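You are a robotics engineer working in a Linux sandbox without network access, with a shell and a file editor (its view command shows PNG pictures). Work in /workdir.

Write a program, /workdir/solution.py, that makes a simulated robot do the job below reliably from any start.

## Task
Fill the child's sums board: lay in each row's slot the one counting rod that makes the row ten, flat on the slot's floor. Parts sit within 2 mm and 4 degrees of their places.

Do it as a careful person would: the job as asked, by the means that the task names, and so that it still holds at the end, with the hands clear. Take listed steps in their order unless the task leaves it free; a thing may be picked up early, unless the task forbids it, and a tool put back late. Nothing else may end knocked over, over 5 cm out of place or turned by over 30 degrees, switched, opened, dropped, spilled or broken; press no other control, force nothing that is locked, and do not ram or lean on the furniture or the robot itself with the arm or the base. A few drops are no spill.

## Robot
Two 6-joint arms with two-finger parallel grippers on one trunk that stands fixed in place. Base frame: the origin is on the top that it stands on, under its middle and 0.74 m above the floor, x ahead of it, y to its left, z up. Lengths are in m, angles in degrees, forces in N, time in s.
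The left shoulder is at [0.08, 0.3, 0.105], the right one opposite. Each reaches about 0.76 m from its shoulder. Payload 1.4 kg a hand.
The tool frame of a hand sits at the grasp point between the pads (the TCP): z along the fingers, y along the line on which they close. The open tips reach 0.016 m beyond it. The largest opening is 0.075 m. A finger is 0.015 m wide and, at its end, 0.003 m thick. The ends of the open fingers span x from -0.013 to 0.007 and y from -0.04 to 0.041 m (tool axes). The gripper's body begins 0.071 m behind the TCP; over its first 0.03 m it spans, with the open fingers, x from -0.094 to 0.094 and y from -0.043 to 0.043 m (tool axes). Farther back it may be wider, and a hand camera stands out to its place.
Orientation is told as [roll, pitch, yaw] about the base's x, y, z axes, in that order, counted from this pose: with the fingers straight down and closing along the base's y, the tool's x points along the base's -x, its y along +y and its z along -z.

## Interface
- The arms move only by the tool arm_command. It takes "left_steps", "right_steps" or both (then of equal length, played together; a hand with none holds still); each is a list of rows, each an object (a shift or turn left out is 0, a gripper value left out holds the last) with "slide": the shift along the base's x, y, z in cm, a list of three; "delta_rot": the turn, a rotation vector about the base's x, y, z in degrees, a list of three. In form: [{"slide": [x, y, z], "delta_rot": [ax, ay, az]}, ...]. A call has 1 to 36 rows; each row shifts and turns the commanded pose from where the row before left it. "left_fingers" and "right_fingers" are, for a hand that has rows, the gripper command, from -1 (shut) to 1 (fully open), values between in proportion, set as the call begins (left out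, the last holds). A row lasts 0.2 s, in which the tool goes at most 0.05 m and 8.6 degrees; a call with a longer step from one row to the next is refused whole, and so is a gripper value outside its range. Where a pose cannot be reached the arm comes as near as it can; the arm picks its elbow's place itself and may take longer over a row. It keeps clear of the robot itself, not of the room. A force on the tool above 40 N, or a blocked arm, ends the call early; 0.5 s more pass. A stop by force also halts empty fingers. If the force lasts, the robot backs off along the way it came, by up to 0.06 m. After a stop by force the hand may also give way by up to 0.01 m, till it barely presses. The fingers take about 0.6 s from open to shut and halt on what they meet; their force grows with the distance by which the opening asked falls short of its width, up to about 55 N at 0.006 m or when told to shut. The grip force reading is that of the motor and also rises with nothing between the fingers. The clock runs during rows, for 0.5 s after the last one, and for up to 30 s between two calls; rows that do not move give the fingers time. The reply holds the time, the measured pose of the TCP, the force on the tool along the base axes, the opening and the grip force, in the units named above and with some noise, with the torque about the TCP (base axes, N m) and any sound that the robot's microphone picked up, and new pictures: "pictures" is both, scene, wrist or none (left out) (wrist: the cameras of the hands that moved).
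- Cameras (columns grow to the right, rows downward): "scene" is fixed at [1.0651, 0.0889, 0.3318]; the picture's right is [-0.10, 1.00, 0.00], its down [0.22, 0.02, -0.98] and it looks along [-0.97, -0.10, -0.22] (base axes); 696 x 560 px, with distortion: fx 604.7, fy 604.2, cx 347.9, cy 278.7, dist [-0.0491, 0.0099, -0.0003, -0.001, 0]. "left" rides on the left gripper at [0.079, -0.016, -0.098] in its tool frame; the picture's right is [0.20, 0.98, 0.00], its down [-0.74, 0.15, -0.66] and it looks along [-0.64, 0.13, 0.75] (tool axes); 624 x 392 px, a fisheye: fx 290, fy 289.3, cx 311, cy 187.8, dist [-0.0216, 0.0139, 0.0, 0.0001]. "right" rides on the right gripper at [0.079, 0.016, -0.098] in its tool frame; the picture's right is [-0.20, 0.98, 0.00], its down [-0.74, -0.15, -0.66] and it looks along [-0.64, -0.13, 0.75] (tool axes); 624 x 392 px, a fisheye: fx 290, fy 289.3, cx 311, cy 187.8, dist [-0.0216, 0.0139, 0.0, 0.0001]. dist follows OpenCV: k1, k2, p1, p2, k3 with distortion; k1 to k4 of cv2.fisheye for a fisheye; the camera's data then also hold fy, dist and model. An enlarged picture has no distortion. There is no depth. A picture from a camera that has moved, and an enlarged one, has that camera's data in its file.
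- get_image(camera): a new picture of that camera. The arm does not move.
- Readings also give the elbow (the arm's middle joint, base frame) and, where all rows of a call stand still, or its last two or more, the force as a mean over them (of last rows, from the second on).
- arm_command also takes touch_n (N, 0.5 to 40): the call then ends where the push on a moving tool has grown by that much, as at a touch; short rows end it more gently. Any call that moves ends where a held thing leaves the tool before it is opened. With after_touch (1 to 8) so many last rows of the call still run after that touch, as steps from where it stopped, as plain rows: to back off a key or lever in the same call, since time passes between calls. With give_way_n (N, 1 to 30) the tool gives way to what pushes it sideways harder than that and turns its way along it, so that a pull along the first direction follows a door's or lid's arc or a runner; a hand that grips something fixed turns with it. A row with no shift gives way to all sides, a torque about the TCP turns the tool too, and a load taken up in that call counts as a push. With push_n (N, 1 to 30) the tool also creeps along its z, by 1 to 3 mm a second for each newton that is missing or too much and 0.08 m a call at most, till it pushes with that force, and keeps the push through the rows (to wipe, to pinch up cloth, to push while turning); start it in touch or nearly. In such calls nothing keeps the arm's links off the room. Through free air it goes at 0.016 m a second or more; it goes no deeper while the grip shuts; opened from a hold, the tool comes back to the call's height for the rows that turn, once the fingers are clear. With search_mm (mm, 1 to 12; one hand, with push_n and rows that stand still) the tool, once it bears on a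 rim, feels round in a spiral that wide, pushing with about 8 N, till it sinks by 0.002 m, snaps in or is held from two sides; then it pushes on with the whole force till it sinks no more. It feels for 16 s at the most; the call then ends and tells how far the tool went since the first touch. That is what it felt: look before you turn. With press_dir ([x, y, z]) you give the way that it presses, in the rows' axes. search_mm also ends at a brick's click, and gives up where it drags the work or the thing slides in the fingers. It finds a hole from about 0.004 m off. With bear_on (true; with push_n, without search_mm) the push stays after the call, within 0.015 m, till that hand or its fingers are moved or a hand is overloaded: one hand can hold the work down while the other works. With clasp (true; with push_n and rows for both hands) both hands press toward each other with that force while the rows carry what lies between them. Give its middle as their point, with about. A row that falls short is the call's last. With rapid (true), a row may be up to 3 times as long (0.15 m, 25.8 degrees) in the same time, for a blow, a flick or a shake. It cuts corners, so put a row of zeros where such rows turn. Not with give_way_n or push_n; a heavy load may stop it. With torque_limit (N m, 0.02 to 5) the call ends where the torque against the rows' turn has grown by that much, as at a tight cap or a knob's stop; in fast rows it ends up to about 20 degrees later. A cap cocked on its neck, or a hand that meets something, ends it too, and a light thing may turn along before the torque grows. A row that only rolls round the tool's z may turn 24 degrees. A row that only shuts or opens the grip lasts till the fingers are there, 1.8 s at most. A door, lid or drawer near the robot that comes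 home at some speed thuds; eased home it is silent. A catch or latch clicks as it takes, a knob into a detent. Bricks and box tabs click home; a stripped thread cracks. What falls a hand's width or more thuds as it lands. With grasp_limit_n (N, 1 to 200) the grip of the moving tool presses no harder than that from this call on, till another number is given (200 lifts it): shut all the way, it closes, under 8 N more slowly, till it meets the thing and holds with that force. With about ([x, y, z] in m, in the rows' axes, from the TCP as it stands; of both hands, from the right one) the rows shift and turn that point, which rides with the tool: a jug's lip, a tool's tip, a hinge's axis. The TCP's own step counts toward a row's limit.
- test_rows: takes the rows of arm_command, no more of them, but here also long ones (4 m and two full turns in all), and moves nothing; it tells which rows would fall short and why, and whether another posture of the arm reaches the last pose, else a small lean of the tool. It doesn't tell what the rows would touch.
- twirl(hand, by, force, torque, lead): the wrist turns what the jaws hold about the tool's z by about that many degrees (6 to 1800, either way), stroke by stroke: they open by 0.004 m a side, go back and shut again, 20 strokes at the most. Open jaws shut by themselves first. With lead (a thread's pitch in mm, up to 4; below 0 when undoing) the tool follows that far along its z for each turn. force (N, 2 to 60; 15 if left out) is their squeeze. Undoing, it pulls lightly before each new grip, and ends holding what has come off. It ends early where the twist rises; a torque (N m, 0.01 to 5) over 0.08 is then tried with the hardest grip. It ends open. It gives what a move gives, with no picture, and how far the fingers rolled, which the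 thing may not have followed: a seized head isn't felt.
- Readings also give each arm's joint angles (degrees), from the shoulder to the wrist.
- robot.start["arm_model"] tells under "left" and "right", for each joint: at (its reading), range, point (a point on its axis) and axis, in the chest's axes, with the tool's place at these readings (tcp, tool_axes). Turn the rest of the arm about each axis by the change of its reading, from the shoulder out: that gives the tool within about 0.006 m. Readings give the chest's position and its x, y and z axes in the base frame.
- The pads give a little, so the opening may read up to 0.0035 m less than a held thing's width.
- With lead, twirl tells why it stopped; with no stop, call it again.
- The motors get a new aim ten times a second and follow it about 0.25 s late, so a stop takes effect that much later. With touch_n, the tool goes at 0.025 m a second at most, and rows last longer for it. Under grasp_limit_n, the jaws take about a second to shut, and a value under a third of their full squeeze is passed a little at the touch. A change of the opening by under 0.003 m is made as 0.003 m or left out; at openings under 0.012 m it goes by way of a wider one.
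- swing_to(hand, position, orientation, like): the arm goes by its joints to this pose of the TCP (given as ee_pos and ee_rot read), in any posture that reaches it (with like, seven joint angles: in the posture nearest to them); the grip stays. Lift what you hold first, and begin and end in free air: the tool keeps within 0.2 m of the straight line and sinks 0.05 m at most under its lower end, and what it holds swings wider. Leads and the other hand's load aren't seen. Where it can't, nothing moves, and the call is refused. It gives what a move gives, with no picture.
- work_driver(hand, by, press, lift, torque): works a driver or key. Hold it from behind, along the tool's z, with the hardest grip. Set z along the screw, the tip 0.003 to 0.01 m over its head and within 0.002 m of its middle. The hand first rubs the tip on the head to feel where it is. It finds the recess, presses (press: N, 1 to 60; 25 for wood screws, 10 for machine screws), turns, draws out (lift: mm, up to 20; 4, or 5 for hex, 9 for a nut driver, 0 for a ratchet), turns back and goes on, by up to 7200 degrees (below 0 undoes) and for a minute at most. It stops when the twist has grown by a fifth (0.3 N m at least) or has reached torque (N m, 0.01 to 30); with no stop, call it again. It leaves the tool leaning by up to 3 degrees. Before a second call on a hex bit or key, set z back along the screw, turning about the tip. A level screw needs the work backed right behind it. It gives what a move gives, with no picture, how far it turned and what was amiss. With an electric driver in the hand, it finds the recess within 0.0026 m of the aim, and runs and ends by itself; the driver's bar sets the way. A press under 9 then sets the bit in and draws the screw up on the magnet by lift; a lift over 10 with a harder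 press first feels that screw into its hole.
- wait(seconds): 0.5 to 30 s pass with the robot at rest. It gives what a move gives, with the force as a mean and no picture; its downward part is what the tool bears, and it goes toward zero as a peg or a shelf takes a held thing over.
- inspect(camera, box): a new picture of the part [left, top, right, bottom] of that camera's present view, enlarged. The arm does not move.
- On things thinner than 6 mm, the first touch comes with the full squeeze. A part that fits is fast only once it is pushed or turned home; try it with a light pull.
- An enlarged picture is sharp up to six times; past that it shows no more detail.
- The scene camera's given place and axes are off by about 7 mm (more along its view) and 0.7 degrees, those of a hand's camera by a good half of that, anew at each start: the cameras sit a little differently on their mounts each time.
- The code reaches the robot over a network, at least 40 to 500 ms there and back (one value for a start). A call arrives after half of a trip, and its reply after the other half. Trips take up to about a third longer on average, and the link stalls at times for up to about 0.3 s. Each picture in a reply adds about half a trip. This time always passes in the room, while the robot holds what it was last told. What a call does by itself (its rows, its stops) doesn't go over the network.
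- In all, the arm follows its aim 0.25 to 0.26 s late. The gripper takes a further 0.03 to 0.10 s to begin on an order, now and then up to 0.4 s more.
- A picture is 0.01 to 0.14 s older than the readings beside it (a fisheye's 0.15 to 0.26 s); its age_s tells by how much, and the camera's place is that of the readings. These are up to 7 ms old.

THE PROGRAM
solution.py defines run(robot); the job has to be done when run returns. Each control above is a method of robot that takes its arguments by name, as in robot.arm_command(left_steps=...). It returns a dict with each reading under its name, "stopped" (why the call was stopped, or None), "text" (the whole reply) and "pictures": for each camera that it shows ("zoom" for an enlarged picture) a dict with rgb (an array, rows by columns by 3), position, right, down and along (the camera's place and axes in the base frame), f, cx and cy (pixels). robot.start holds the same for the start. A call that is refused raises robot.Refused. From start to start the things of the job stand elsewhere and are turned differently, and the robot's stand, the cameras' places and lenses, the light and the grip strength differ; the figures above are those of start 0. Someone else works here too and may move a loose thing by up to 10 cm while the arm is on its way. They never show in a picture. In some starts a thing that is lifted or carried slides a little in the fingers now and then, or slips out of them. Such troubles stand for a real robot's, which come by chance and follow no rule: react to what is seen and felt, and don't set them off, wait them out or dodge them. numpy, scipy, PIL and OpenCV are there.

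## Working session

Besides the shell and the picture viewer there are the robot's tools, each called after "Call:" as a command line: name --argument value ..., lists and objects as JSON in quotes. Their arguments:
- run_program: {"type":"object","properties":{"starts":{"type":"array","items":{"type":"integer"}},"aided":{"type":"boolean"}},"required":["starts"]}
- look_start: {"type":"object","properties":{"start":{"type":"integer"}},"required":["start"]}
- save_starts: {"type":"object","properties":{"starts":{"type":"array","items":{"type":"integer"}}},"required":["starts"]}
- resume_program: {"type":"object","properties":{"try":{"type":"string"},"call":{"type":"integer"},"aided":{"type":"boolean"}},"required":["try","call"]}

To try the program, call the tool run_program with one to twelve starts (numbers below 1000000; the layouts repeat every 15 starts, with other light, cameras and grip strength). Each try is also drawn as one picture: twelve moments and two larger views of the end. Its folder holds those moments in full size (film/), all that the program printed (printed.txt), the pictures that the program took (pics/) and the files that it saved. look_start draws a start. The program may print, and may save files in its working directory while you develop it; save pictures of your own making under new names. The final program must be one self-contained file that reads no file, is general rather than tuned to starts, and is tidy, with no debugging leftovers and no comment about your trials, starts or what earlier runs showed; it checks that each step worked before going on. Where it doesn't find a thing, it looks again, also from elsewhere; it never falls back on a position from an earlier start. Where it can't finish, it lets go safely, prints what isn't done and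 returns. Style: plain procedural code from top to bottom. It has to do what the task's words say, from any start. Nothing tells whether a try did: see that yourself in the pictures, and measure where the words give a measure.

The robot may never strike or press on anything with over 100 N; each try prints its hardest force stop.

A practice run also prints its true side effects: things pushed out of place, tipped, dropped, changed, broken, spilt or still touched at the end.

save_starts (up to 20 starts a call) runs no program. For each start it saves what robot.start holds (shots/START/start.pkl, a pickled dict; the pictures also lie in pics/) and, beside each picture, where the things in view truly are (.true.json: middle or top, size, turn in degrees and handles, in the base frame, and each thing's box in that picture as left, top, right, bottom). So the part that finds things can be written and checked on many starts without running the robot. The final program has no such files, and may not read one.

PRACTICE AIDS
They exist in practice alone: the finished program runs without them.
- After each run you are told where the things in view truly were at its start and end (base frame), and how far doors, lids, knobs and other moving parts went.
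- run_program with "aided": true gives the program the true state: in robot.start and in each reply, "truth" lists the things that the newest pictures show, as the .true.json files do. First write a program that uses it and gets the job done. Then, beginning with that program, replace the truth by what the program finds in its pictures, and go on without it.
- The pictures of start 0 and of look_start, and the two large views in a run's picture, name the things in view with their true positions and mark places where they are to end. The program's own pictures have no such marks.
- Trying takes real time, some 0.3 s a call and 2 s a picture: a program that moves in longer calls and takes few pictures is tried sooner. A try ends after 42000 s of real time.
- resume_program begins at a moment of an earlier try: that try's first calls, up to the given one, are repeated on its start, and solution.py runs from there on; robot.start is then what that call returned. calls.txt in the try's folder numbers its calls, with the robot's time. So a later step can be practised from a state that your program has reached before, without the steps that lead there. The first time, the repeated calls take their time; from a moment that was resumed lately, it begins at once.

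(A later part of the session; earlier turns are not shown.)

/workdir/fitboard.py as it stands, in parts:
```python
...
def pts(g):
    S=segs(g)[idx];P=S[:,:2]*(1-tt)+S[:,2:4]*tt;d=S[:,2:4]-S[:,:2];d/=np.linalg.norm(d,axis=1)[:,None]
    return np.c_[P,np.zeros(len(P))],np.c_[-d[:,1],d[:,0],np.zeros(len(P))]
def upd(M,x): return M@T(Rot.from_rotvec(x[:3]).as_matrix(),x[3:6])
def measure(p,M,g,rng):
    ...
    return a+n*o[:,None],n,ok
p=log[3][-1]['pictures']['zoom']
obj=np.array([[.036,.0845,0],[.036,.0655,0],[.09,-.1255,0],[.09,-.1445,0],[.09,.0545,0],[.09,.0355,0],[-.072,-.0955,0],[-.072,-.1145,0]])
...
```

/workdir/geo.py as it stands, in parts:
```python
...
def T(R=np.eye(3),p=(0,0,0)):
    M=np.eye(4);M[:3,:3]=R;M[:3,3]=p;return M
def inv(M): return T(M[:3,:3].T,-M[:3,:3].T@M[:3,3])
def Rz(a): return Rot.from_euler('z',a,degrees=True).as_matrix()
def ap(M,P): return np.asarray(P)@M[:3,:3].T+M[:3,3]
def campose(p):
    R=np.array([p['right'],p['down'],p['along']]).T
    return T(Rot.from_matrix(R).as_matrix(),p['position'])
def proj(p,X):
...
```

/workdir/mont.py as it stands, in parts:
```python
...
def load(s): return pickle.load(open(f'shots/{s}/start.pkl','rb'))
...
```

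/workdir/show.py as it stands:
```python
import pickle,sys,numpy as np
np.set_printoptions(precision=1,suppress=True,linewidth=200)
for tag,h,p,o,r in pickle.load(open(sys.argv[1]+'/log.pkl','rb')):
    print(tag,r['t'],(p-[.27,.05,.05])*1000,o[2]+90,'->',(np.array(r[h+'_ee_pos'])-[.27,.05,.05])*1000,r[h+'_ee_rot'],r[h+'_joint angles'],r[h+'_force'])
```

Call:
run_program --starts '[0]'

```text
start 0: the program ran to its end; ended at 98 s after 71 calls; force stops 0; side effects: none; picture: runs/004_start0/film.png
truly, at the start (base frame, m): sums board middle [0.262, 0.022, 0.008], turned 88.0 degrees; red counting rod middle [0.322, -0.133, 0.009], turned 102.0 degrees; orange counting rod middle [0.35, 0.211, 0.009], turned 86.0 degrees; yellow counting rod middle [0.048, 0.139, 0.009], turned 58.0 degrees; green counting rod middle [0.387, -0.234, 0.009], turned 115.0 degrees; teal counting rod middle [0.132, -0.178, 0.009], turned 102.0 degrees; blue counting rod middle [0.272, 0.218, 0.009], turned 85.0 degrees; purple counting rod middle [0.196, -0.192, 0.009], turned 84.0 degrees; pink counting rod middle [0.428, 0.248, 0.009], turned 97.0 degrees; brown counting rod middle [0.215, 0.304, 0.009], turned 98.0 degrees; white counting rod middle [0.311, -0.251, 0.009], turned 97.0 degrees
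truly, at the end (base frame, m): sums board middle [0.262, 0.022, 0.008], turned 88.0 degrees; red counting rod middle [0.322, -0.133, 0.009], turned 102.0 degrees; orange counting rod middle [0.35, 0.211, 0.009], turned 86.0 degrees; yellow counting rod middle [0.048, 0.139, 0.009], turned 58.0 degrees; green counting rod middle [0.387, -0.234, 0.009], turned 115.0 degrees; teal counting rod middle [0.132, -0.178, 0.009], turned 102.0 degrees; blue counting rod middle [0.272, 0.218, 0.009], turned 85.0 degrees; purple counting rod middle [0.196, -0.192, 0.009], turned 84.0 degrees; pink counting rod middle [0.428, 0.248, 0.009], turned 97.0 degrees; brown counting rod middle [0.215, 0.304, 0.009], turned 98.0 degrees; white counting rod middle [0.311, -0.251, 0.009], turned 97.0 degrees; clamp leaflet middle [0.06, 0.198, -0.247], turned 88.0 degrees
```

```bash
cd /workdir; python3 show.py $(ls -d runs/* | tail -1)
```

```text
 3.6 [ 0.  0. 70.] 0 -> [-0.9  0.  70.8] [-0.2, -0.7, -89.2] [54.2, 19.2, 0.0, 82.9, 77.4, 89.5, -34.9] [-0.4, 2.3, -0.7]
first 4.9 [0. 0. 0.] 0.0 -> [-1.2 -0.1  5.9] [-0.1, -0.7, -89.3] [54.3, 20.6, 0.0, 95.9, 63.0, 89.5, -34.9] [-0.5, -0.3, 1.1]
wait 6.6 [0. 0. 0.] 0.0 -> [-1.3  0.   5.9] [-0.2, -0.7, -89.3] [54.3, 20.6, 0.0, 95.9, 63.1, 89.5, -34.9] [-0.5, 0.5, 1.6]
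wait 8.2 [0. 0. 0.] 0.0 -> [-1.3  0.   5.9] [-0.2, -0.7, -89.3] [54.3, 20.6, 0.0, 95.9, 63.1, 89.5, -34.9] [-0.2, -1.2, 0.3]
wait 10.0 [0. 0. 0.] 0.0 -> [-1.3  0.   5.9] [-0.2, -0.7, -89.3] [54.3, 20.6, 0.0, 95.9, 63.1, 89.5, -34.9] [0.0, -0.2, 1.2]
wait 11.7 [0. 0. 0.] 0.0 -> [-1.3  0.   5.9] [-0.2, -0.7, -89.3] [54.3, 20.6, 0.0, 95.9, 63.1, 89.5, -34.9] [-0.1, 0.2, 0.9]
wait 13.4 [0. 0. 0.] 0.0 -> [-1.3  0.   5.9] [-0.2, -0.7, -89.3] [54.3, 20.6, 0.0, 95.9, 63.1, 89.5, -34.9] [0.0, 0.5, 1.0]
p0 14.6 [2. 0. 0.] 0.0 -> [-0.8  0.5  4.6] [-0.3, -0.5, -89.4] [54.2, 20.8, 0.0, 95.9, 63.0, 89.5, -35.2] [-0.6, 0.6, 1.1]
p0 15.9 [4. 0. 0.] 0.0 -> [-0.2  0.6  3.3] [-0.4, -0.4, -89.6] [54.1, 21.0, 0.0, 95.9, 63.0, 89.5, -35.5] [-1.6, 0.6, -0.1]
p0 17.3 [6. 0. 0.] 0.0 -> [0.7 1.9 1.4] [-0.6, 0.0, -90.0] [54.0, 21.5, 0.0, 95.9, 63.0, 89.5, -36.0] [-1.6, 2.3, -0.2]
p0 18.6 [8. 0. 0.] 0.0 -> [3.4 1.1 1.1] [-0.5, -0.1, -90.1] [53.7, 21.8, 0.0, 95.4, 63.0, 89.5, -36.4] [-2.4, 2.3, -0.6]
p0 19.9 [6. 0. 0.] 0.0 -> [3.1 0.8 1.2] [-0.5, -0.2, -90.1] [53.8, 21.8, 0.0, 95.4, 63.0, 89.5, -36.3] [-0.9, 1.3, -0.4]
p0 21.2 [4. 0. 0.] 0.0 -> [2.7 0.4 1.4] [-0.5, -0.2, -90.2] [53.9, 21.8, 0.0, 95.4, 63.0, 89.5, -36.3] [-0.2, -0.4, -0.8]
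p0 22.6 [2. 0. 0.] 0.0 -> [2.1 0.1 1.1] [-0.6, -0.1, -90.3] [54.0, 21.7, 0.0, 95.5, 63.0, 89.5, -36.3] [0.2, -1.0, 0.8]
p0 23.9 [0. 0. 0.] 0.0 -> [ 0.6  1.5 -0.1] [-0.7, 0.1, -90.2] [54.1, 21.7, 0.0, 95.9, 62.9, 89.5, -36.1] [0.2, -0.7, 1.1]
p0 25.2 [-2.  0.  0.] 0.0 -> [-1.8  1.5 -1.7] [-0.9, 0.3, -90.1] [54.3, 21.7, 0.0, 96.2, 62.8, 89.5, -35.8] [1.6, 0.0, 0.2]
p0 26.5 [-4.  0.  0.] 0.0 -> [-2.7  0.6 -1.7] [-0.9, 0.3, -90.2] [54.5, 21.7, 0.0, 96.2, 62.8, 89.5, -35.6] [1.1, -1.0, 1.2]
p0 27.9 [-6.  0.  0.] 0.0 -> [-5.4  1.1 -2.8] [-1.1, 0.6, -90.2] [54.8, 21.7, 0.0, 96.6, 62.7, 89.5, -35.4] [2.4, -2.5, 1.0]
p0 29.2 [-8.  0.  0.] 0.0 -> [-7.4  1.6 -4.3] [-1.2, 0.7, -90.2] [55.1, 21.6, 0.0, 97.1, 62.5, 89.5, -35.1] [2.0, -1.6, 0.1]
p0 30.6 [-6.  0.  0.] 0.0 -> [-7.3  1.8 -4.3] [-1.2, 0.7, -90.2] [55.0, 21.6, 0.0, 97.1, 62.5, 89.5, -35.1] [1.6, -1.5, -0.6]
p0 31.9 [-4.  0.  0.] 0.0 -> [-6.7  2.3 -4.2] [-1.2, 0.8, -90.1] [54.9, 21.6, 0.0, 97.1, 62.5, 89.5, -35.2] [0.8, -0.4, 0.0]
p0 33.2 [-2.  0.  0.] 0.0 -> [-6.1  2.7 -4.3] [-1.2, 0.8, -90.0] [54.7, 21.6, 0.0, 97.1, 62.6, 89.5, -35.2] [-0.6, 0.7, -1.2]
p0 34.5 [0. 0. 0.] 0.0 -> [-5.   1.9 -3.7] [-1.0, 0.5, -90.0] [54.7, 21.6, 0.0, 96.8, 62.6, 89.5, -35.3] [-1.5, 1.3, -0.1]
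p1 35.9 [0. 2. 0.] 0.0 -> [-4.7  2.  -3.7] [-1.0, 0.5, -90.1] [54.7, 21.6, 0.0, 96.8, 62.6, 89.5, -35.4] [-0.3, -0.5, 0.2]
p1 37.1 [0. 4. 0.] 0.0 -> [-3.5  2.8 -3.5] [-1.0, 0.5, -90.0] [54.4, 21.6, 0.0, 96.9, 62.5, 89.5, -35.6] [1.4, -2.5, -0.3]
p1 38.5 [0. 6. 0.] 0.0 -> [-2.6  5.  -3.7] [-1.1, 0.6, -90.0] [54.1, 21.5, 0.0, 97.1, 62.5, 89.5, -35.9] [1.1, -2.9, 0.7]
p1 39.8 [0. 8. 0.] 0.0 -> [-2.5  7.1 -4.4] [-1.1, 0.7, -90.0] [53.9, 21.2, 0.0, 97.6, 62.4, 89.5, -36.1] [0.5, -3.3, -0.4]
p1 41.2 [0. 6. 0.] 0.0 -> [-2.7  6.9 -4.4] [-1.1, 0.7, -90.1] [54.0, 21.2, 0.0, 97.6, 62.4, 89.5, -36.1] [1.0, -1.6, -0.4]
p1 42.5 [0. 4. 0.] 0.0 -> [-3.1  6.5 -4.3] [-1.1, 0.7, -90.1] [54.0, 21.2, 0.0, 97.6, 62.4, 89.5, -36.1] [-0.4, 0.8, -0.9]
p1 43.8 [0. 2. 0.] 0.0 -> [-2.7  5.6 -3.4] [-1.0, 0.5, -90.2] [54.1, 21.3, 0.0, 97.4, 62.4, 89.5, -36.1] [-0.7, 0.8, -0.6]
p1 45.1 [0. 0. 0.] 0.0 -> [-2.3  3.4 -2.2] [-0.8, 0.2, -90.2] [54.2, 21.3, 0.0, 97.0, 62.4, 89.5, -36.0] [-0.7, 0.6, -0.7]
p1 46.5 [ 0. -2.  0.] 0.0 -> [-0.7  0.6  0. ] [-0.5, -0.2, -90.2] [54.2, 21.3, 0.0, 96.4, 62.4, 89.5, -35.9] [-0.6, 1.2, -0.4]
p1 47.8 [ 0. -4.  0.] 0.0 -> [-0.4 -2.6  1.1] [-0.3, -0.5, -90.2] [54.5, 21.5, 0.0, 95.8, 62.4, 89.5, -35.6] [-1.0, 2.9, -1.9]
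p1 49.2 [ 0. -6.  0.] 0.0 -> [-0.5 -4.9  0.3] [-0.3, -0.5, -90.1] [54.7, 21.9, 0.0, 95.4, 62.5, 89.5, -35.4] [-1.0, 2.2, 0.2]
p1 50.4 [ 0. -8.  0.] 0.0 -> [-0.1 -7.9  0.6] [-0.2, -0.7, -90.2] [55.0, 22.3, 0.0, 94.8, 62.5, 89.5, -35.2] [-1.9, 2.8, -1.0]
p1 51.8 [ 0. -6.  0.] 0.0 -> [ 0.  -7.9  0.7] [-0.1, -0.7, -90.2] [54.9, 22.3, 0.0, 94.8, 62.5, 89.5, -35.2] [-0.1, 1.6, -0.4]
p1 53.1 [ 0. -4.  0.] 0.0 -> [ 0.2 -6.9  0.3] [-0.2, -0.7, -90.1] [54.8, 22.2, 0.0, 94.9, 62.4, 89.5, -35.2] [1.1, -1.2, 1.1]
p1 54.4 [ 0. -2.  0.] 0.0 -> [-0.3 -4.6 -1.2] [-0.4, -0.3, -90.0] [54.7, 22.2, 0.0, 95.3, 62.4, 89.5, -35.3] [0.0, -1.5, 0.7]
p1 55.7 [0. 0. 0.] 0.0 -> [-1.6 -2.4 -3.1] [-0.7, 0.1, -90.0] [54.6, 22.2, 0.0, 95.9, 62.4, 89.5, -35.3] [1.8, -1.8, 0.3]
p2 57.1 [0. 0. 2.] 0.0 -> [-1.7 -2.2 -3. ] [-0.7, 0.1, -90.0] [54.6, 22.2, 0.0, 95.9, 62.5, 89.5, -35.3] [0.9, -2.9, -0.3]
p2 58.4 [0. 0. 4.] 0.0 -> [-1.9 -1.9 -2.7] [-0.8, 0.2, -90.0] [54.6, 22.2, 0.0, 95.9, 62.6, 89.5, -35.4] [0.6, -2.0, -0.3]
p2 59.8 [0. 0. 6.] 0.0 -> [-2.3 -1.3 -2.4] [-0.8, 0.3, -90.0] [54.6, 22.2, 0.0, 95.8, 62.7, 89.5, -35.4] [0.2, -0.6, -1.0]
p2 61.1 [0. 0. 8.] 0.0 -> [-2.7 -0.5 -1.8] [-1.0, 0.5, -90.0] [54.6, 22.2, 0.0, 95.7, 63.1, 89.5, -35.4] [-0.3, -0.5, -1.1]
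p2 62.5 [0. 0. 6.] 0.0 -> [-2.7 -0.7 -1.9] [-1.0, 0.5, -90.0] [54.6, 22.2, 0.0, 95.7, 63.0, 89.5, -35.4] [0.2, -1.4, -0.6]
p2 63.7 [0. 0. 4.] 0.0 -> [-2.7 -1.3 -2.2] [-0.9, 0.4, -90.1] [54.7, 22.2, 0.0, 95.7, 63.0, 89.5, -35.4] [1.1, -1.0, -1.0]
p2 65.1 [0. 0. 2.] 0.0 -> [-2.3 -1.2 -2.3] [-0.9, 0.4, -90.1] [54.6, 22.2, 0.0, 95.8, 62.9, 89.5, -35.4] [0.7, -3.0, 0.2]
p2 66.4 [0. 0. 0.] 0.0 -> [-2.4 -1.  -2.7] [-0.9, 0.4, -90.0] [54.6, 22.2, 0.0, 95.9, 62.8, 89.5, -35.4] [1.1, -2.5, -0.3]
p2 67.8 [ 0.  0. -2.] 0.0 -> [-2.9 -0.5 -4.5] [-1.0, 0.4, -90.1] [54.7, 22.2, 0.0, 96.3, 62.5, 89.5, -35.4] [0.9, -2.3, -0.3]
p2 69.0 [ 0.  0. -4.] 0.0 -> [-3.1 -0.7 -5.8] [-0.9, 0.4, -90.1] [54.7, 22.2, 0.0, 96.5, 62.1, 89.5, -35.4] [0.8, -1.9, 0.1]
p2 70.4 [ 0.  0. -6.] 0.0 -> [-2.9 -0.8 -7.2] [-0.8, 0.3, -90.1] [54.7, 22.2, 0.0, 96.9, 61.6, 89.5, -35.4] [0.7, -2.0, 1.1]
p2 71.7 [ 0.  0. -8.] 0.0 -> [-3.4  0.1 -9.5] [-0.9, 0.3, -90.1] [54.7, 22.2, 0.0, 97.4, 61.2, 89.5, -35.4] [0.4, -1.4, 0.9]
p2 73.1 [ 0.  0. -6.] 0.0 -> [-3.5  0.4 -9.3] [-0.9, 0.4, -90.1] [54.7, 22.2, 0.0, 97.4, 61.2, 89.5, -35.4] [1.0, -1.2, 0.2]
p2 74.4 [ 0.  0. -4.] 0.0 -> [-3.6  0.5 -9.3] [-0.9, 0.4, -90.1] [54.7, 22.2, 0.0, 97.4, 61.3, 89.5, -35.4] [0.0, 0.4, -0.5]
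p2 75.7 [ 0.  0. -2.] 0.0 -> [-3.6  0.6 -9.1] [-1.0, 0.4, -90.1] [54.6, 22.2, 0.0, 97.4, 61.4, 89.5, -35.4] [0.0, -0.3, -0.5]
p2 77.0 [0. 0. 0.] 0.0 -> [-2.9 -0.2 -7.9] [-0.9, 0.3, -90.1] [54.6, 22.2, 0.0, 97.0, 61.5, 89.5, -35.4] [-0.5, 0.6, -1.6]
yaw 78.4 [0. 0. 0.] 0.5 -> [-2.8 -0.2 -7.8] [-0.7, 0.3, -89.8] [54.7, 22.2, 0.0, 97.0, 61.5, 89.6, -35.2] [0.5, -0.7, -1.9]
yaw 79.7 [0. 0. 0.] 1.0 -> [-1.8 -1.1 -6. ] [-0.6, 0.1, -89.8] [54.6, 22.2, 0.0, 96.6, 61.7, 89.6, -35.2] [-0.7, 1.2, -0.6]
yaw 81.0 [0. 0. 0.] 1.5 -> [-2.2 -1.1 -5.7] [-0.6, 0.2, -89.1] [54.6, 22.2, 0.0, 96.6, 61.8, 89.6, -34.6] [-0.3, -0.4, -1.2]
yaw 82.3 [0. 0. 0.] 2.0 -> [-1.9 -0.8 -5.7] [-0.6, 0.2, -88.8] [54.5, 22.2, 0.0, 96.6, 61.7, 89.6, -34.4] [-0.8, 0.3, -1.0]
yaw 83.7 [0. 0. 0.] 1.5 -> [-1.9 -0.8 -5.7] [-0.6, 0.2, -88.8] [54.5, 22.2, 0.0, 96.6, 61.7, 89.6, -34.4] [-0.4, -0.2, -1.3]
yaw 85.0 [0. 0. 0.] 1.0 -> [-1.9 -0.7 -5.8] [-0.6, 0.2, -89.0] [54.4, 22.2, 0.0, 96.5, 61.8, 89.6, -34.5] [-0.2, 1.0, -1.2]
yaw 86.4 [0. 0. 0.] 0.5 -> [-1.6 -0.9 -5.8] [-0.6, 0.1, -89.4] [54.5, 22.2, 0.0, 96.5, 61.7, 89.6, -35.0] [-0.2, -0.9, -1.2]
yaw 87.6 [0. 0. 0.] 0.0 -> [-1.4 -0.8 -5.7] [-0.6, 0.1, -89.8] [54.5, 22.2, 0.0, 96.5, 61.8, 89.6, -35.3] [1.0, -1.0, -0.7]
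yaw 89.0 [0. 0. 0.] -0.5 -> [-0.9 -0.8 -5.7] [-0.6, 0.1, -90.1] [54.5, 22.2, 0.0, 96.5, 61.8, 89.6, -35.7] [1.0, -1.7, 0.0]
yaw 90.3 [0. 0. 0.] -1.0 -> [-1.6 -0.4 -5.7] [-0.7, 0.4, -90.6] [54.6, 22.2, 0.0, 96.5, 62.0, 89.6, -36.0] [0.9, -1.0, -2.0]
yaw 91.7 [0. 0. 0.] -1.5 -> [-1.4 -0.9 -5.1] [-0.7, 0.3, -91.3] [54.7, 22.1, 0.0, 96.5, 62.0, 89.6, -36.6] [-1.1, -0.2, -0.3]
yaw 93.0 [0. 0. 0.] -2.0 -> [-0.7 -0.9 -5.1] [-0.7, 0.2, -91.6] [54.6, 22.1, 0.0, 96.5, 62.0, 89.6, -37.0] [0.2, -0.4, -1.5]
yaw 94.3 [0. 0. 0.] -1.5 -> [-0.6 -0.9 -5.1] [-0.7, 0.2, -91.6] [54.6, 22.1, 0.0, 96.5, 61.9, 89.6, -37.0] [0.6, -1.1, -0.3]
yaw 95.6 [0. 0. 0.] -1.0 -> [-0.6 -0.7 -5.1] [-0.7, 0.2, -91.4] [54.6, 22.1, 0.0, 96.5, 61.9, 89.6, -36.8] [0.4, -1.8, -0.8]
yaw 97.0 [0. 0. 0.] -0.5 -> [-0.3 -0.7 -5.2] [-0.6, 0.2, -91.2] [54.5, 22.1, 0.0, 96.5, 61.9, 89.6, -36.7] [1.0, -2.1, 0.3]
yaw 98.3 [0. 0. 0.] 0.0 -> [-0.7 -0.6 -5.1] [-0.6, 0.2, -90.7] [54.5, 22.1, 0.0, 96.5, 61.9, 89.6, -36.2] [0.7, -1.7, -0.3]
```

```bash
cd /workdir
cat > kin.py <<'E'
from geo import *
J=[0,1,3,4,5,6]
class Arm:
    def __init__(s,start,h):
        m=start['arm_model'][h];c=np.array(start['chest position'])
        s.at=np.array(m['at'])[J];s.rng=np.array(m['range'])[J];s.pt=np.array(m['point'])[J]+c;s.ax=np.array(m['axis'])[J]
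        s.ax/=np.linalg.norm(s.ax,axis=1)[:,None]
        s.M=T(Rot.from_matrix(np.array(m['tool_axes']).T).as_matrix(),np.array(m['tcp'])+c)
    def fk(s,q,jac=False):
        M=np.eye(4);A=[];P=[]
        for i in range(6):
            A.append(M[:3,:3]@s.ax[i]);P.append(ap(M,s.pt[i]))
            R=cv2.Rodrigues(s.ax[i]*np.radians(q[i]-s.at[i]))[0];M=M@T(R,s.pt[i]-R@s.pt[i])
        M=M@s.M
        if not jac: return M
        A=np.array(A);P=np.array(P)
        return M,np.r_[np.cross(A,M[:3,3]-P).T,A.T],A,P
    def ik(s,M,q):
        q=np.array(q,float)
        for _ in range(30):
            F,Jm,_,_=s.fk(q,True);e=np.r_[M[:3,3]-F[:3,3],Rot.from_matrix(M[:3,:3]@F[:3,:3].T).as_rotvec()]
            if abs(e).max()<1e-6: break
            q+=np.degrees(np.linalg.solve(Jm,e)).clip(-20,20)
        return q
R0=np.diag([-1.,1,-1])
def rot(rpy): return Rot.from_euler('xyz',rpy,degrees=True).as_matrix()@R0
E
python3 -c "
from kin import *
np.set_printoptions(precision=2,suppress=True,linewidth=200)
st=pickle.load(open('shots/0/start.pkl','rb'));A=Arm(st,'left')
log=pickle.load(open('runs/004_start0/log.pkl','rb'))
Qc=[];Q=[]
for tag,h,p,o,r in log:
    q=np.array(r['left_joint angles'])[J];qc=A.ik(T(rot(o),p),q);qm=A.ik(T(rot(r['left_ee_rot']),r['left_ee_pos']),q)
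    Qc.append(qc);Q.append(qm)
    if len(Q)%12==0: print(q-qm,(A.fk(q)[:3,3]-r['left_ee_pos'])*1000)
Qc=np.array(Qc)[6:];Q=np.array(Q)[6:]
im=np.full((1080,1100,3),255,np.uint8)
for j in range(6):
    m=Qc[:,j].mean()
    for X,c in((Qc,(0,0,255)),(Q,(255,0,0))):
        cv2.polylines(im,[np.c_[np.arange(len(X))*16+20,j*180+90-(X[:,j]-m)*40].astype(np.int32)],False,c,1,cv2.LINE_AA)
    cv2.line(im,(0,j*180),(1100,j*180),(0,0,0))
    print(j,(Q-Qc)[:,j].min(),(Q-Qc)[:,j].max())
cv2.imwrite('v/a.png',im)
"
```

```text
[ 0.02  0.09 -0.13  0.11  0.02  0.02] [ 0.04 -0.15  0.07]
[ 0.02  0.01 -0.18  0.19  0.03  0.03] [ 0.04 -0.18  0.73]
[-0.1   0.05  0.    0.07 -0.01  0.  ] [ 0.21  0.63 -0.24]
[ 0.05 -0.01  0.02  0.09  0.08  0.06] [-0.35  0.32  0.07]
[-0.01 -0.    0.07 -0.07 -0.02 -0.1 ] [ 0.01  0.08 -0.3 ]
0 -0.4758088236456004 0.3780454172234826
1 -0.85792960605772 1.193156619368068
2 -0.6869740979191477 0.9298990334586819
3 -0.9667067990616331 0.7553553426345729
4 -0.5825509929777439 -0.33160457131555177
5 -0.6951829504670926 0.6086447550242937
```

View /workdir/v/a.png

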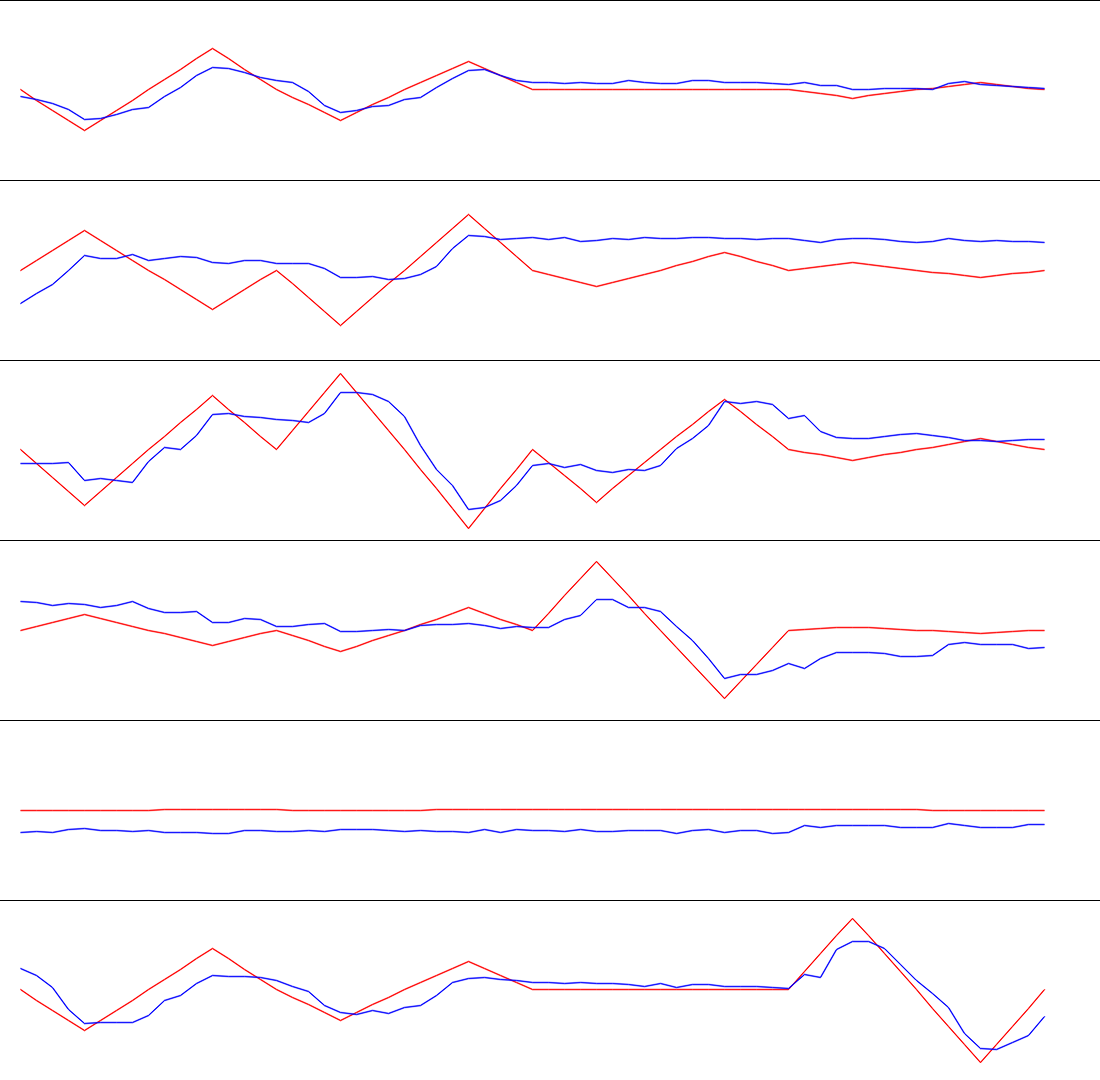

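```bash
cd /workdir; cat > an2.py <<'E'
from kin import *
from scipy.optimize import least_squares
from scipy.ndimage import map_coordinates, gaussian_filter1d
np.set_printoptions(precision=2,suppress=True,linewidth=200)
st=pickle.load(open('shots/0/start.pkl','rb'));A=Arm(st,'left')
log=pickle.load(open('runs/004_start0/log.pkl','rb'))
D=[];Tq=[]
for tag,h,p,o,r in log:
    q=np.array(r['left_joint angles'])[J];qc=A.ik(T(rot(o),p),q)
    Tq.append(A.fk(q,True)[1].T@np.r_[r['left_force'],r['left_ft_torque']]);D.append(np.radians(qc-q))
D=np.array(D);Tq=np.array(Tq)
for j in range(6): print(j,np.polyfit(D[:,j],Tq[:,j],1),np.corrcoef(D[:,j],Tq[:,j])[0,1].round(2))
src=open('fitboard.py').read().split("p=log[3]")[0].replace("log=pickle","_=pickle");exec(src)
g=np.array([.030,.0146,0.0,.0189,.0005,.0005,0.,.124,.124,.16,.16])
B=T(Rz(88),[.262,.022,0.016])
def tmpl(res):
    U,V=np.meshgrid(np.arange(-.124,.124,res),np.arange(.16,-.16,-res));n=np.clip(np.round(V/.03+4.5),0,9);dv=abs(V-(n-4.5)*.03)
    t=np.zeros(U.shape+(3,),np.float32)+(190,155,100)
    t[(dv<.0094)&(U<.09)&(U>-.09+.018*n)]=(100,70,45)
    t[(dv<.0073)&(U>-.09)&(U<-.09+.018*n)&(abs((U+.09)%.018-.009)<.0073)]=(100,120,160)
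    return t
Mp=None;out=[]
for tag,h,p_,o,r in log:
    if 'left' not in r['pictures']: continue
    p=r['pictures']['left'];C=campose(p)
    if Mp is None:
        E=T(Rot.from_rotvec([-2.8,-.1,1.3],degrees=True).as_matrix());Ct=T(E[:3,:3].T@C[:3,:3],C[:3,3]+[.006,.01,-.002]);M=inv(Ct)@B
    else: M=inv(C)@Cp@Mp
    for rng in((8,8,6,4,3,2,2) if Mp is None else (3,2,2)):
        q,n,ok=measure(p,M,g,rng);ok&=kind<2
        P=pts(g)[0];zz=np.where(kind==1,1.,0)[:,None]*[0,0,1]
        f=lambda x:np.r_[((proj(p,ap(upd(M,x),P+zz*x[6]))-q)*n).sum(1)[ok]]
        s=least_squares(f,np.zeros(7),loss='cauchy',f_scale=.3,x_scale=1e-3);M=upd(M,s.x)
    Mp,Cp=M,C
    tool=T(rot(r['left_ee_rot']),r['left_ee_pos'])
    if not out: TC=inv(tool)@C
    true=B@inv(M)@inv(TC);qr=np.array(r['left_joint angles'])[J]
    out.append(1)
    print(tag,ok.sum(),np.median(abs(s.fun)).round(3),(s.x[6]*1000).round(2),(true[:3,3]-tool[:3,3])*1000,Rot.from_matrix(true[:3,:3]@tool[:3,:3].T).as_rotvec(degrees=True),A.ik(true,qr)-A.ik(C@inv(TC),qr))
E
python3 an2.py
```

```text
0 [-23.69   0.06] -0.49
1 [-1.03  0.04] -0.04
2 [-54.34  -0.19] -0.72
3 [ 0.62 -0.11] 0.01
4 [18.3  -0.21] 0.15
5 [-2.88  0.  ] -0.43
p0 1201 0.144 0.92 [ 3.06 13.98 -4.55] [ 2.02  0.51 -1.33] [-1.22 -0.09  1.58  0.44  0.83 -2.53]
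p0 1214 0.147 0.9 [ 3.02 13.6  -4.55] [ 1.91  0.58 -1.31] [-1.21 -0.07  1.54  0.43  0.82 -2.52]
p0 1214 0.152 0.91 [ 3.72 14.3  -4.86] [ 2.    0.57 -1.2 ] [-1.37 -0.09  1.69  0.35  0.82 -2.57]
p0 1194 0.153 0.91 [ 4.48 14.88 -5.12] [ 2.01  0.61 -1.07] [-1.54 -0.02  1.63  0.39  0.85 -2.58]
p0 1164 0.153 0.95 [ 4.51 15.22 -5.04] [ 2.    0.54 -1.05] [-1.58 -0.01  1.63  0.39  0.85 -2.63]
p0 1178 0.152 0.93 [ 4.6  15.25 -5.29] [ 2.04  0.53 -1.09] [-1.58  0.    1.71  0.31  0.86 -2.67]
p0 1176 0.151 0.94 [ 3.89 14.55 -5.4 ] [ 1.95  0.52 -1.19] [-1.4  -0.03  1.65  0.34  0.86 -2.59]
p0 1164 0.155 0.93 [ 3.24 13.62 -4.84] [ 2.    0.55 -1.38] [-1.21 -0.05  1.66  0.31  0.85 -2.55]
p1 1152 0.151 0.95 [ 3.09 13.68 -5.06] [ 1.98  0.58 -1.41] [-1.23  0.01  1.62  0.33  0.85 -2.57]
p1 1135 0.145 0.9 [ 2.94 13.76 -4.74] [ 1.95  0.62 -1.39] [-1.25  0.07  1.5   0.43  0.86 -2.57]
p1 1134 0.145 0.91 [ 3.54 14.36 -4.83] [ 1.95  0.62 -1.29] [-1.4   0.06  1.51  0.41  0.86 -2.62]
p1 1157 0.146 0.94 [ 4.66 14.85 -4.84] [ 1.96  0.55 -1.14] [-1.57 -0.02  1.56  0.39  0.84 -2.65]
p1 1215 0.153 0.96 [ 4.77 14.82 -5.08] [ 1.88  0.45 -1.05] [-1.56 -0.09  1.65  0.28  0.8  -2.63]
p1 1241 0.148 0.98 [ 5.03 14.74 -5.09] [ 1.89  0.38 -1.04] [-1.59 -0.13  1.74  0.2   0.82 -2.64]
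p1 1230 0.155 0.94 [ 4.33 14.31 -5.26] [ 1.99  0.46 -1.14] [-1.43 -0.05  1.68  0.25  0.8  -2.58]
p1 1177 0.152 0.97 [ 3.19 13.96 -5.24] [ 1.97  0.54 -1.33] [-1.18 -0.    1.64  0.29  0.84 -2.5 ]
p2 1179 0.142 0.93 [ 3.51 13.45 -5.51] [ 1.85  0.43 -1.35] [-1.18  0.01  1.66  0.13  0.84 -2.49]
p2 1171 0.15 0.96 [ 3.59 13.09 -5.64] [ 1.82  0.44 -1.38] [-1.2   0.04  1.65  0.11  0.84 -2.53]
p2 1177 0.153 1.0 [ 3.59 13.9  -5.23] [ 1.92  0.54 -1.28] [-1.28  0.02  1.64  0.23  0.84 -2.56]
p2 1171 0.147 0.93 [ 3.03 13.96 -5.07] [ 1.99  0.58 -1.4 ] [-1.21 -0.01  1.64  0.34  0.84 -2.52]
p2 1158 0.144 0.96 [ 3.28 14.3  -4.94] [ 1.98  0.58 -1.31] [-1.21 -0.01  1.63  0.39  0.83 -2.54]
p2 1147 0.152 0.91 [ 3.11 14.11 -4.95] [ 2.04  0.53 -1.31] [-1.25  0.01  1.57  0.41  0.85 -2.6 ]
p2 1147 0.145 0.93 [ 3.31 13.71 -5.15] [ 1.93  0.53 -1.32] [-1.24  0.01  1.6   0.27  0.85 -2.6 ]
p2 1158 0.151 0.9 [ 3.46 13.24 -5.33] [ 1.84  0.38 -1.32] [-1.2   0.04  1.62  0.12  0.85 -2.55]
yaw 1170 0.152 0.88 [ 3.73 13.2  -5.44] [ 1.9   0.43 -1.36] [-1.2  -0.02  1.66  0.13  0.86 -2.57]
yaw 1168 0.155 0.92 [ 3.53 13.46 -5.48] [ 1.85  0.46 -1.46] [-1.23  0.01  1.63  0.17  0.89 -2.62]
yaw 1172 0.158 0.93 [ 3.74 13.36 -5.33] [ 1.85  0.45 -1.35] [-1.18  0.    1.65  0.15  0.88 -2.53]
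yaw 1168 0.149 0.94 [ 3.84 13.46 -5.42] [ 1.94  0.46 -1.34] [-1.24  0.04  1.65  0.13  0.87 -2.57]
yaw 1169 0.146 0.92 [ 4.1  13.85 -5.25] [ 1.82  0.47 -1.2 ] [-1.32 -0.03  1.69  0.11  0.84 -2.53]
yaw 1168 0.146 0.93 [ 4.05 14.24 -5.45] [ 1.97  0.43 -1.25] [-1.36  0.03  1.64  0.18  0.88 -2.55]
yaw 1173 0.146 0.93 [ 3.83 14.06 -5.44] [ 1.96  0.43 -1.28] [-1.3   0.09  1.57  0.21  0.87 -2.6 ]
yaw 1166 0.146 0.92 [ 3.5  13.96 -5.41] [ 1.97  0.52 -1.42] [-1.24  0.01  1.66  0.21  0.89 -2.63]
```

```bash
cd /workdir
mkdir -p src; cat > src/a_head.py <<'E'
"""Fill the sums board: lay the counting rod of length 10 - n in the slot of row n."""
from types import SimpleNamespace as Record

import cv2
import numpy as np
from scipy import ndimage
from scipy.optimize import least_squares
from scipy.spatial.transform import Rotation

# The job's things, in metres. The board's frame lies on the table under its middle, with x along
# the rows toward "=10". A rod's frame lies at its middle, with x along it.
UNIT = 0.018
ROW_PITCH = 0.030
BOARD_HALF = (0.124, 0.160)
BOARD_TOP = 0.016
SLOT_FLOOR = 0.008
SLOT_PLAY = 0.00045
SQUARE_HALF = 0.0073
SQUARE_TOP = BOARD_TOP + 0.0009
NAMES = dict(enumerate("red orange yellow green teal blue purple pink brown white".split(), 1))

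# The robot.
JOINTS = [0, 1, 3, 4, 5, 6]
DEAD_BAND = np.array([0.42, 0.9, 0.6, 0.8, 0.5, 0.55])
FULL_OPENING = 0.075
TIP_REACH = 0.016
DOWN = np.diag([-1.0, 1.0, -1.0])


# ---------------------------------------------------------------- poses

def pose(turn=(0, 0, 0), shift=(0, 0, 0)):
    """A 4 x 4 pose from a rotation (matrix, or vector in degrees) and a shift."""
    m = np.eye(4)
    turn = np.asarray(turn, float)
    m[:3, :3] = turn if turn.ndim == 2 else cv2.Rodrigues(np.radians(turn))[0]
    m[:3, 3] = shift
    return m


def inverse(m):
    return pose(m[:3, :3].T, -m[:3, :3].T @ m[:3, 3])


def apply(m, points):
    return np.asarray(points, float) @ m[:3, :3].T + m[:3, 3]


def turn_of(m):
    """The rotation vector of a pose, in degrees."""
    return Rotation.from_matrix(m[:3, :3]).as_rotvec(degrees=True)


def heading(vector):
    return np.degrees(np.arctan2(vector[1], vector[0]))


def wrap(angle, period=360.0):
    return (angle + period / 2) % period - period / 2


def flat_pose(x, y, yaw, z=0.0):
    return pose((0, 0, yaw), (x, y, z))


def blend(a, b, share):
    """The pose that lies this share of the way from a to b."""
    turn = pose(turn_of(b @ inverse(a)) * share)[:3, :3]
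    return pose(turn @ a[:3, :3], a[:3, 3] + share * (b[:3, 3] - a[:3, 3]))


def raised(m, height):
    return pose(shift=(0, 0, height)) @ m


E
cat > src/b_arm.py <<'E'
# ---------------------------------------------------------------- the arms' geometry

def make_arm(robot, name):
    model = robot.start["arm_model"][name]
    chest = np.array(robot.start["chest position"])
    axes = np.array(model["axis"], float)[JOINTS]
    tool_axes = Rotation.from_matrix(np.array(model["tool_axes"]).T).as_matrix()
    arm = Record(robot=robot, name=name,
                 at=np.array(model["at"])[JOINTS], limits=np.array(model["range"])[JOINTS],
                 points=np.array(model["point"])[JOINTS] + chest,
                 axes=axes / np.linalg.norm(axes, axis=1)[:, None],
                 tool=pose(tool_axes, np.array(model["tcp"]) + chest),
                 offsets=np.zeros(6), sag=np.zeros(6), lag=np.array([-DEAD_BAND, DEAD_BAND]),
                 push=np.zeros(6))
    arm.base = arm.points[0, :2]
    take_readings(arm, robot.start)
    arm.command = read_pose(arm, robot.start)
    arm.goal = arm.q.copy()
    return arm


def chain(arm, q):
    """The tool's pose, and each joint's axis and place, at the joint angles q."""
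    m = np.eye(4)
    axes, points = np.zeros((6, 3)), np.zeros((6, 3))
    for j in range(6):
        axes[j], points[j] = m[:3, :3] @ arm.axes[j], apply(m, arm.points[j])
        step = pose(arm.axes[j] * (q[j] - arm.at[j]))
        step[:3, 3] = arm.points[j] - step[:3, :3] @ arm.points[j]
        m = m @ step
    return m @ arm.tool, axes, points


def jacobian(tool, axes, points):
    """Metres and radians of the tool for each radian of the joints."""
    return np.vstack([np.cross(axes, tool[:3, 3] - points).T, axes.T])


def bend(arm, q):
    """By how much the true joint angles exceed the read ones: fixed offsets and sag."""
    tool, axes, points = chain(arm, q)
    hand = apply(tool, (-0.04, 0, -0.14))
    return arm.offsets + arm.sag * -np.cross(axes, hand - points)[:, 2]


def true_tool(arm, q):
    return chain(arm, q + bend(arm, q))[0]


def solve(arm, target, q=None):
    """Joint readings that truly put the tool at the target, or None where there are none."""
    if q is None:
        q = arm.at + np.array([0, -5, 20, -15, 0, 0])
        wrist = apply(target, (-0.044, 0, -0.15))
        swing = wrap(heading(wrist[:2] - arm.base) - heading(arm.points[3, :2] - arm.base))
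        q[0] += swing * arm.axes[0, 2]
        q[5] += wrap(heading(target[:3, 0]) - heading(arm.tool[:3, 0]) - swing) * arm.axes[5, 2]
    q = q + bend(arm, q)
    for _ in range(40):
        tool, axes, points = chain(arm, q)
        miss = np.r_[target[:3, 3] - tool[:3, 3], np.radians(turn_of(target @ inverse(tool)))]
        if np.abs(miss).max() < 1e-5:
            return q - bend(arm, q - bend(arm, q))
        step = np.degrees(np.linalg.lstsq(jacobian(tool, axes, points), miss, rcond=1e-4)[0])
        q = q + step * min(1.0, 20 / np.abs(step).max())
    return None


def joint_margin(arm, q):
    return min((q - arm.limits[:, 0]).min(), (arm.limits[:, 1] - q).min())


# ---------------------------------------------------------------- moving

def read_pose(arm, reply):
    turn = Rotation.from_euler("xyz", reply[arm.name + "_ee_rot"], degrees=True).as_matrix()
    return pose(turn @ DOWN, reply[arm.name + "_ee_pos"])


def take_readings(arm, reply):
    """Note the opening and the joint angles, sharpened by the finer reading of the tool's place."""
    q = np.array(reply[arm.name + "_joint angles"])[JOINTS]
    tool, axes, points = chain(arm, q)
    lever = np.radians(jacobian(tool, axes, points)[:3])
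    miss = np.array(reply[arm.name + "_ee_pos"]) - tool[:3, 3]
    arm.q = q + lever.T @ np.linalg.solve(lever @ lever.T + 1e-5 * np.eye(3), miss)
    arm.opening = reply[arm.name + "_opening"]


def rows_along(arm, poses):
    rows, last = [], arm.command
    for m in poses:
        rows.append({"slide": (100 * (m[:3, 3] - last[:3, 3])).tolist(),
                     "delta_rot": turn_of(m @ inverse(last)).tolist()})
        last = m
    return rows


def play(arm, path, opening=None, picture=False, learn=True):
    """Run through a list of joint angles, one a row, leading each joint by its friction's lag.

    Returns the reply; its "stopped" tells if the arm did not get through.
    """
    poses, last, travel = [], arm.goal, np.zeros(6)
    for q in path:
        step = q - last
        arm.push = np.clip(arm.push + step / 0.12, -1, 1)
        travel = np.where(step * travel < 0, 0, travel) + step
        lead = arm.lag.mean(0) + arm.push * (arm.lag[1] - arm.lag[0]) / 2
        poses.append(chain(arm, np.clip(q + lead, arm.limits[:, 0] + 1.5, arm.limits[:, 1] - 1.5))[0])
        last = q
    for first in range(0, len(poses), 36):
        part = poses[first:first + 36]
        call = {arm.name + "_steps": rows_along(arm, part)}
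        if opening is not None:
            call[arm.name + "_fingers"] = 2 * opening / FULL_OPENING - 1
        if picture and first + 36 >= len(poses):
            call["pictures"] = "wrist"
        reply = arm.robot.arm_command(**call)
        take_readings(arm, reply)
        arm.command, arm.goal = part[-1], last
        if reply["stopped"] or "short" in reply["text"]:
            reply["stopped"] = reply["stopped"] or "fell short"
            arm.command, arm.goal, arm.push = read_pose(arm, reply), arm.q.copy(), np.zeros(6)
            return reply
    if learn:
        for j in np.flatnonzero(np.abs(travel) > 0.8):
            arm.lag[int(travel[j] > 0), j] += 0.5 * np.clip(last[j] - arm.q[j], -0.6, 0.6)
    return reply


def eased(count):
    """Shares of the way for a move of so many rows that starts and ends gently."""
    return 0.5 - 0.5 * np.cos(np.pi * np.arange(1, count + 1) / count)


def row_count(a, b, speed):
    far = np.linalg.norm(b[:3, 3] - a[:3, 3]) / speed
    return int(np.ceil(max(2, 1.6 * far, 1.6 * np.linalg.norm(turn_of(b @ inverse(a))) / 6.5)))


def swing_path(arm, start, end):
    """Joint angles from start to end, evenly in each joint."""
    stations = [chain(arm, start + s * (end - start))[0] for s in np.linspace(0, 1, 9)]
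    count = max(row_count(a, b, 0.04 / 8) for a, b in zip(stations, stations[1:]))
    count = max(count, int(np.ceil(1.6 * 8 / 6.5 * max(
        np.linalg.norm(turn_of(b @ inverse(a))) for a, b in zip(stations, stations[1:])))))
    return [start + s * (end - start) for s in eased(count)]


def line_path(arm, start, target, speed=0.02):
    """Joint angles that take the tool straight from the joint angles start to a true pose."""
    origin, path = true_tool(arm, start), [start]
    for share in eased(row_count(origin, target, speed)):
        q = solve(arm, blend(origin, target, share), path[-1])
        if q is None:
            break
        path.append(q)
    return path[1:] or path


E
cat > truth.py <<'E'
import json
N="red orange yellow green teal blue purple pink brown white".split()
def truth(s):
    T={}
    for c in ('scene','left','right'):
        for t in json.load(open(f'/workdir/shots/{s%15}/pics/000_{c}.true.json'))['things']:
            n=t['name'].split()[0]
            if n=='sums': T[0]=t['centre'][:2]+[t['yaw']]
            elif n in N: T[N.index(n)+1]=t['centre'][:2]+[t['yaw']]
    return T
E
cat > t_reach.py <<'E'
import pickle
from truth import truth
exec(open('src/a_head.py').read()+open('src/b_arm.py').read())
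np.set_printoptions(precision=2,suppress=True,linewidth=200)
for s in range(15):
    rb=Record(start=pickle.load(open(f'shots/{s}/start.pkl','rb')));T=truth(s);B=flat_pose(*T[0])
    arms=[make_arm(rb,h) for h in('left','right')];line=''
    for k in range(10,0,-1):
        line+=f' {k}:'
        for a in arms:
            def ok(M,f):
                off=max(0,k*.009-.055)
                G=M@pose((0,0,180*f))@pose(np.diag([1.,-1,-1]),(off,0,0))
                qs=[solve(a,raised(G,z)) for z in(.023,.08)]
                return all(q is not None and joint_margin(a,q)>5 for q in qs)
            S=B@pose(shift=(.09-k*.009,(5.5-k)*.03,0));R=flat_pose(*T[k])
            p=[ok(R,f) for f in(0,1)];d=[ok(S,f) for f in(0,1)]
            if any(x and y for x,y in zip(p,d)): line+=a.name[0].upper()
            elif any(p) and any(d): line+=a.name[0]
    print(s,line)
a=arms[0]
for q in([0,10,75,85,70,-90],[0,10,75,85,110,-90],[0,-15,100,85,90,0],[0,-25,118,85,90,0],[0,0,80,85,110,-90]):
    M=chain(a,np.array(q,float))[0];print(q,M[:3,3],apply(M,(.079,-.016,-.098)),M[:3,:3]@[-.64,.13,.75])
E
python3 t_reach.py
```

```text
0  10: 9:L 8:L 7:R 6:L 5:R 4:R 3:L 2:L 1:R
1  10:L 9:L 8: 7:L 6: 5:L 4:L 3:L 2: 1:L
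2  10:L 9:L 8: 7:L 6:L 5:L 4:L 3:L 2:L 1:L
3  10:L 9:L 8: 7:L 6:L 5:L 4:L 3:L 2:L 1:l
4  10:L 9:L 8: 7:L 6:L 5:L 4:L 3:L 2: 1:L
5  10: 9:L 8:L 7: 6:L 5:L 4: 3:L 2:L 1:L
6  10:R 9:L 8:L 7:R 6:L 5:R 4:R 3:L 2:L 1:R
7  10:R 9:L 8:L 7:R 6:L 5:R 4:R 3:L 2:L 1:R
8  10:L 9:L 8: 7:L 6:L 5:l 4:l 3:L 2: 1:L
9  10:L 9:L 8:L 7:L 6:L 5:L 4: 3:L 2: 1:L
10  10:R 9:L 8:L 7:R 6:L 5:R 4:R 3:L 2:L 1:R
11  10: 9:L 8:L 7:R 6:L 5:R 4:R 3:L 2:L 1:R
12  10:R 9:L 8:L 7:R 6:L 5:R 4:R 3:L 2:L 1:R
13  10:L 9:L 8: 7:L 6:L 5:L 4:L 3:L 2:L 1:L
14  10:r 9: 8: 7:r 6:L 5:R 4:R 3:L 2:L 1:R
[0, 10, 75, 85, 70, -90] [0.41 0.28 0.2 ] [0.38 0.39 0.27] [ 0.21 -0.86 -0.46]
[0, 10, 75, 85, 110, -90] [0.4  0.4  0.23] [0.37 0.44 0.35] [ 0.29 -0.34 -0.89]
[0, -15, 100, 85, 90, 0] [0.25 0.3  0.2 ] [0.15 0.28 0.28] [ 0.76  0.13 -0.63]
[0, -25, 118, 85, 90, 0] [0.18 0.3  0.15] [0.1  0.28 0.24] [ 0.67  0.13 -0.73]
[0, 0, 80, 85, 110, -90] [0.37 0.4  0.26] [0.32 0.44 0.37] [ 0.36 -0.34 -0.86]
```

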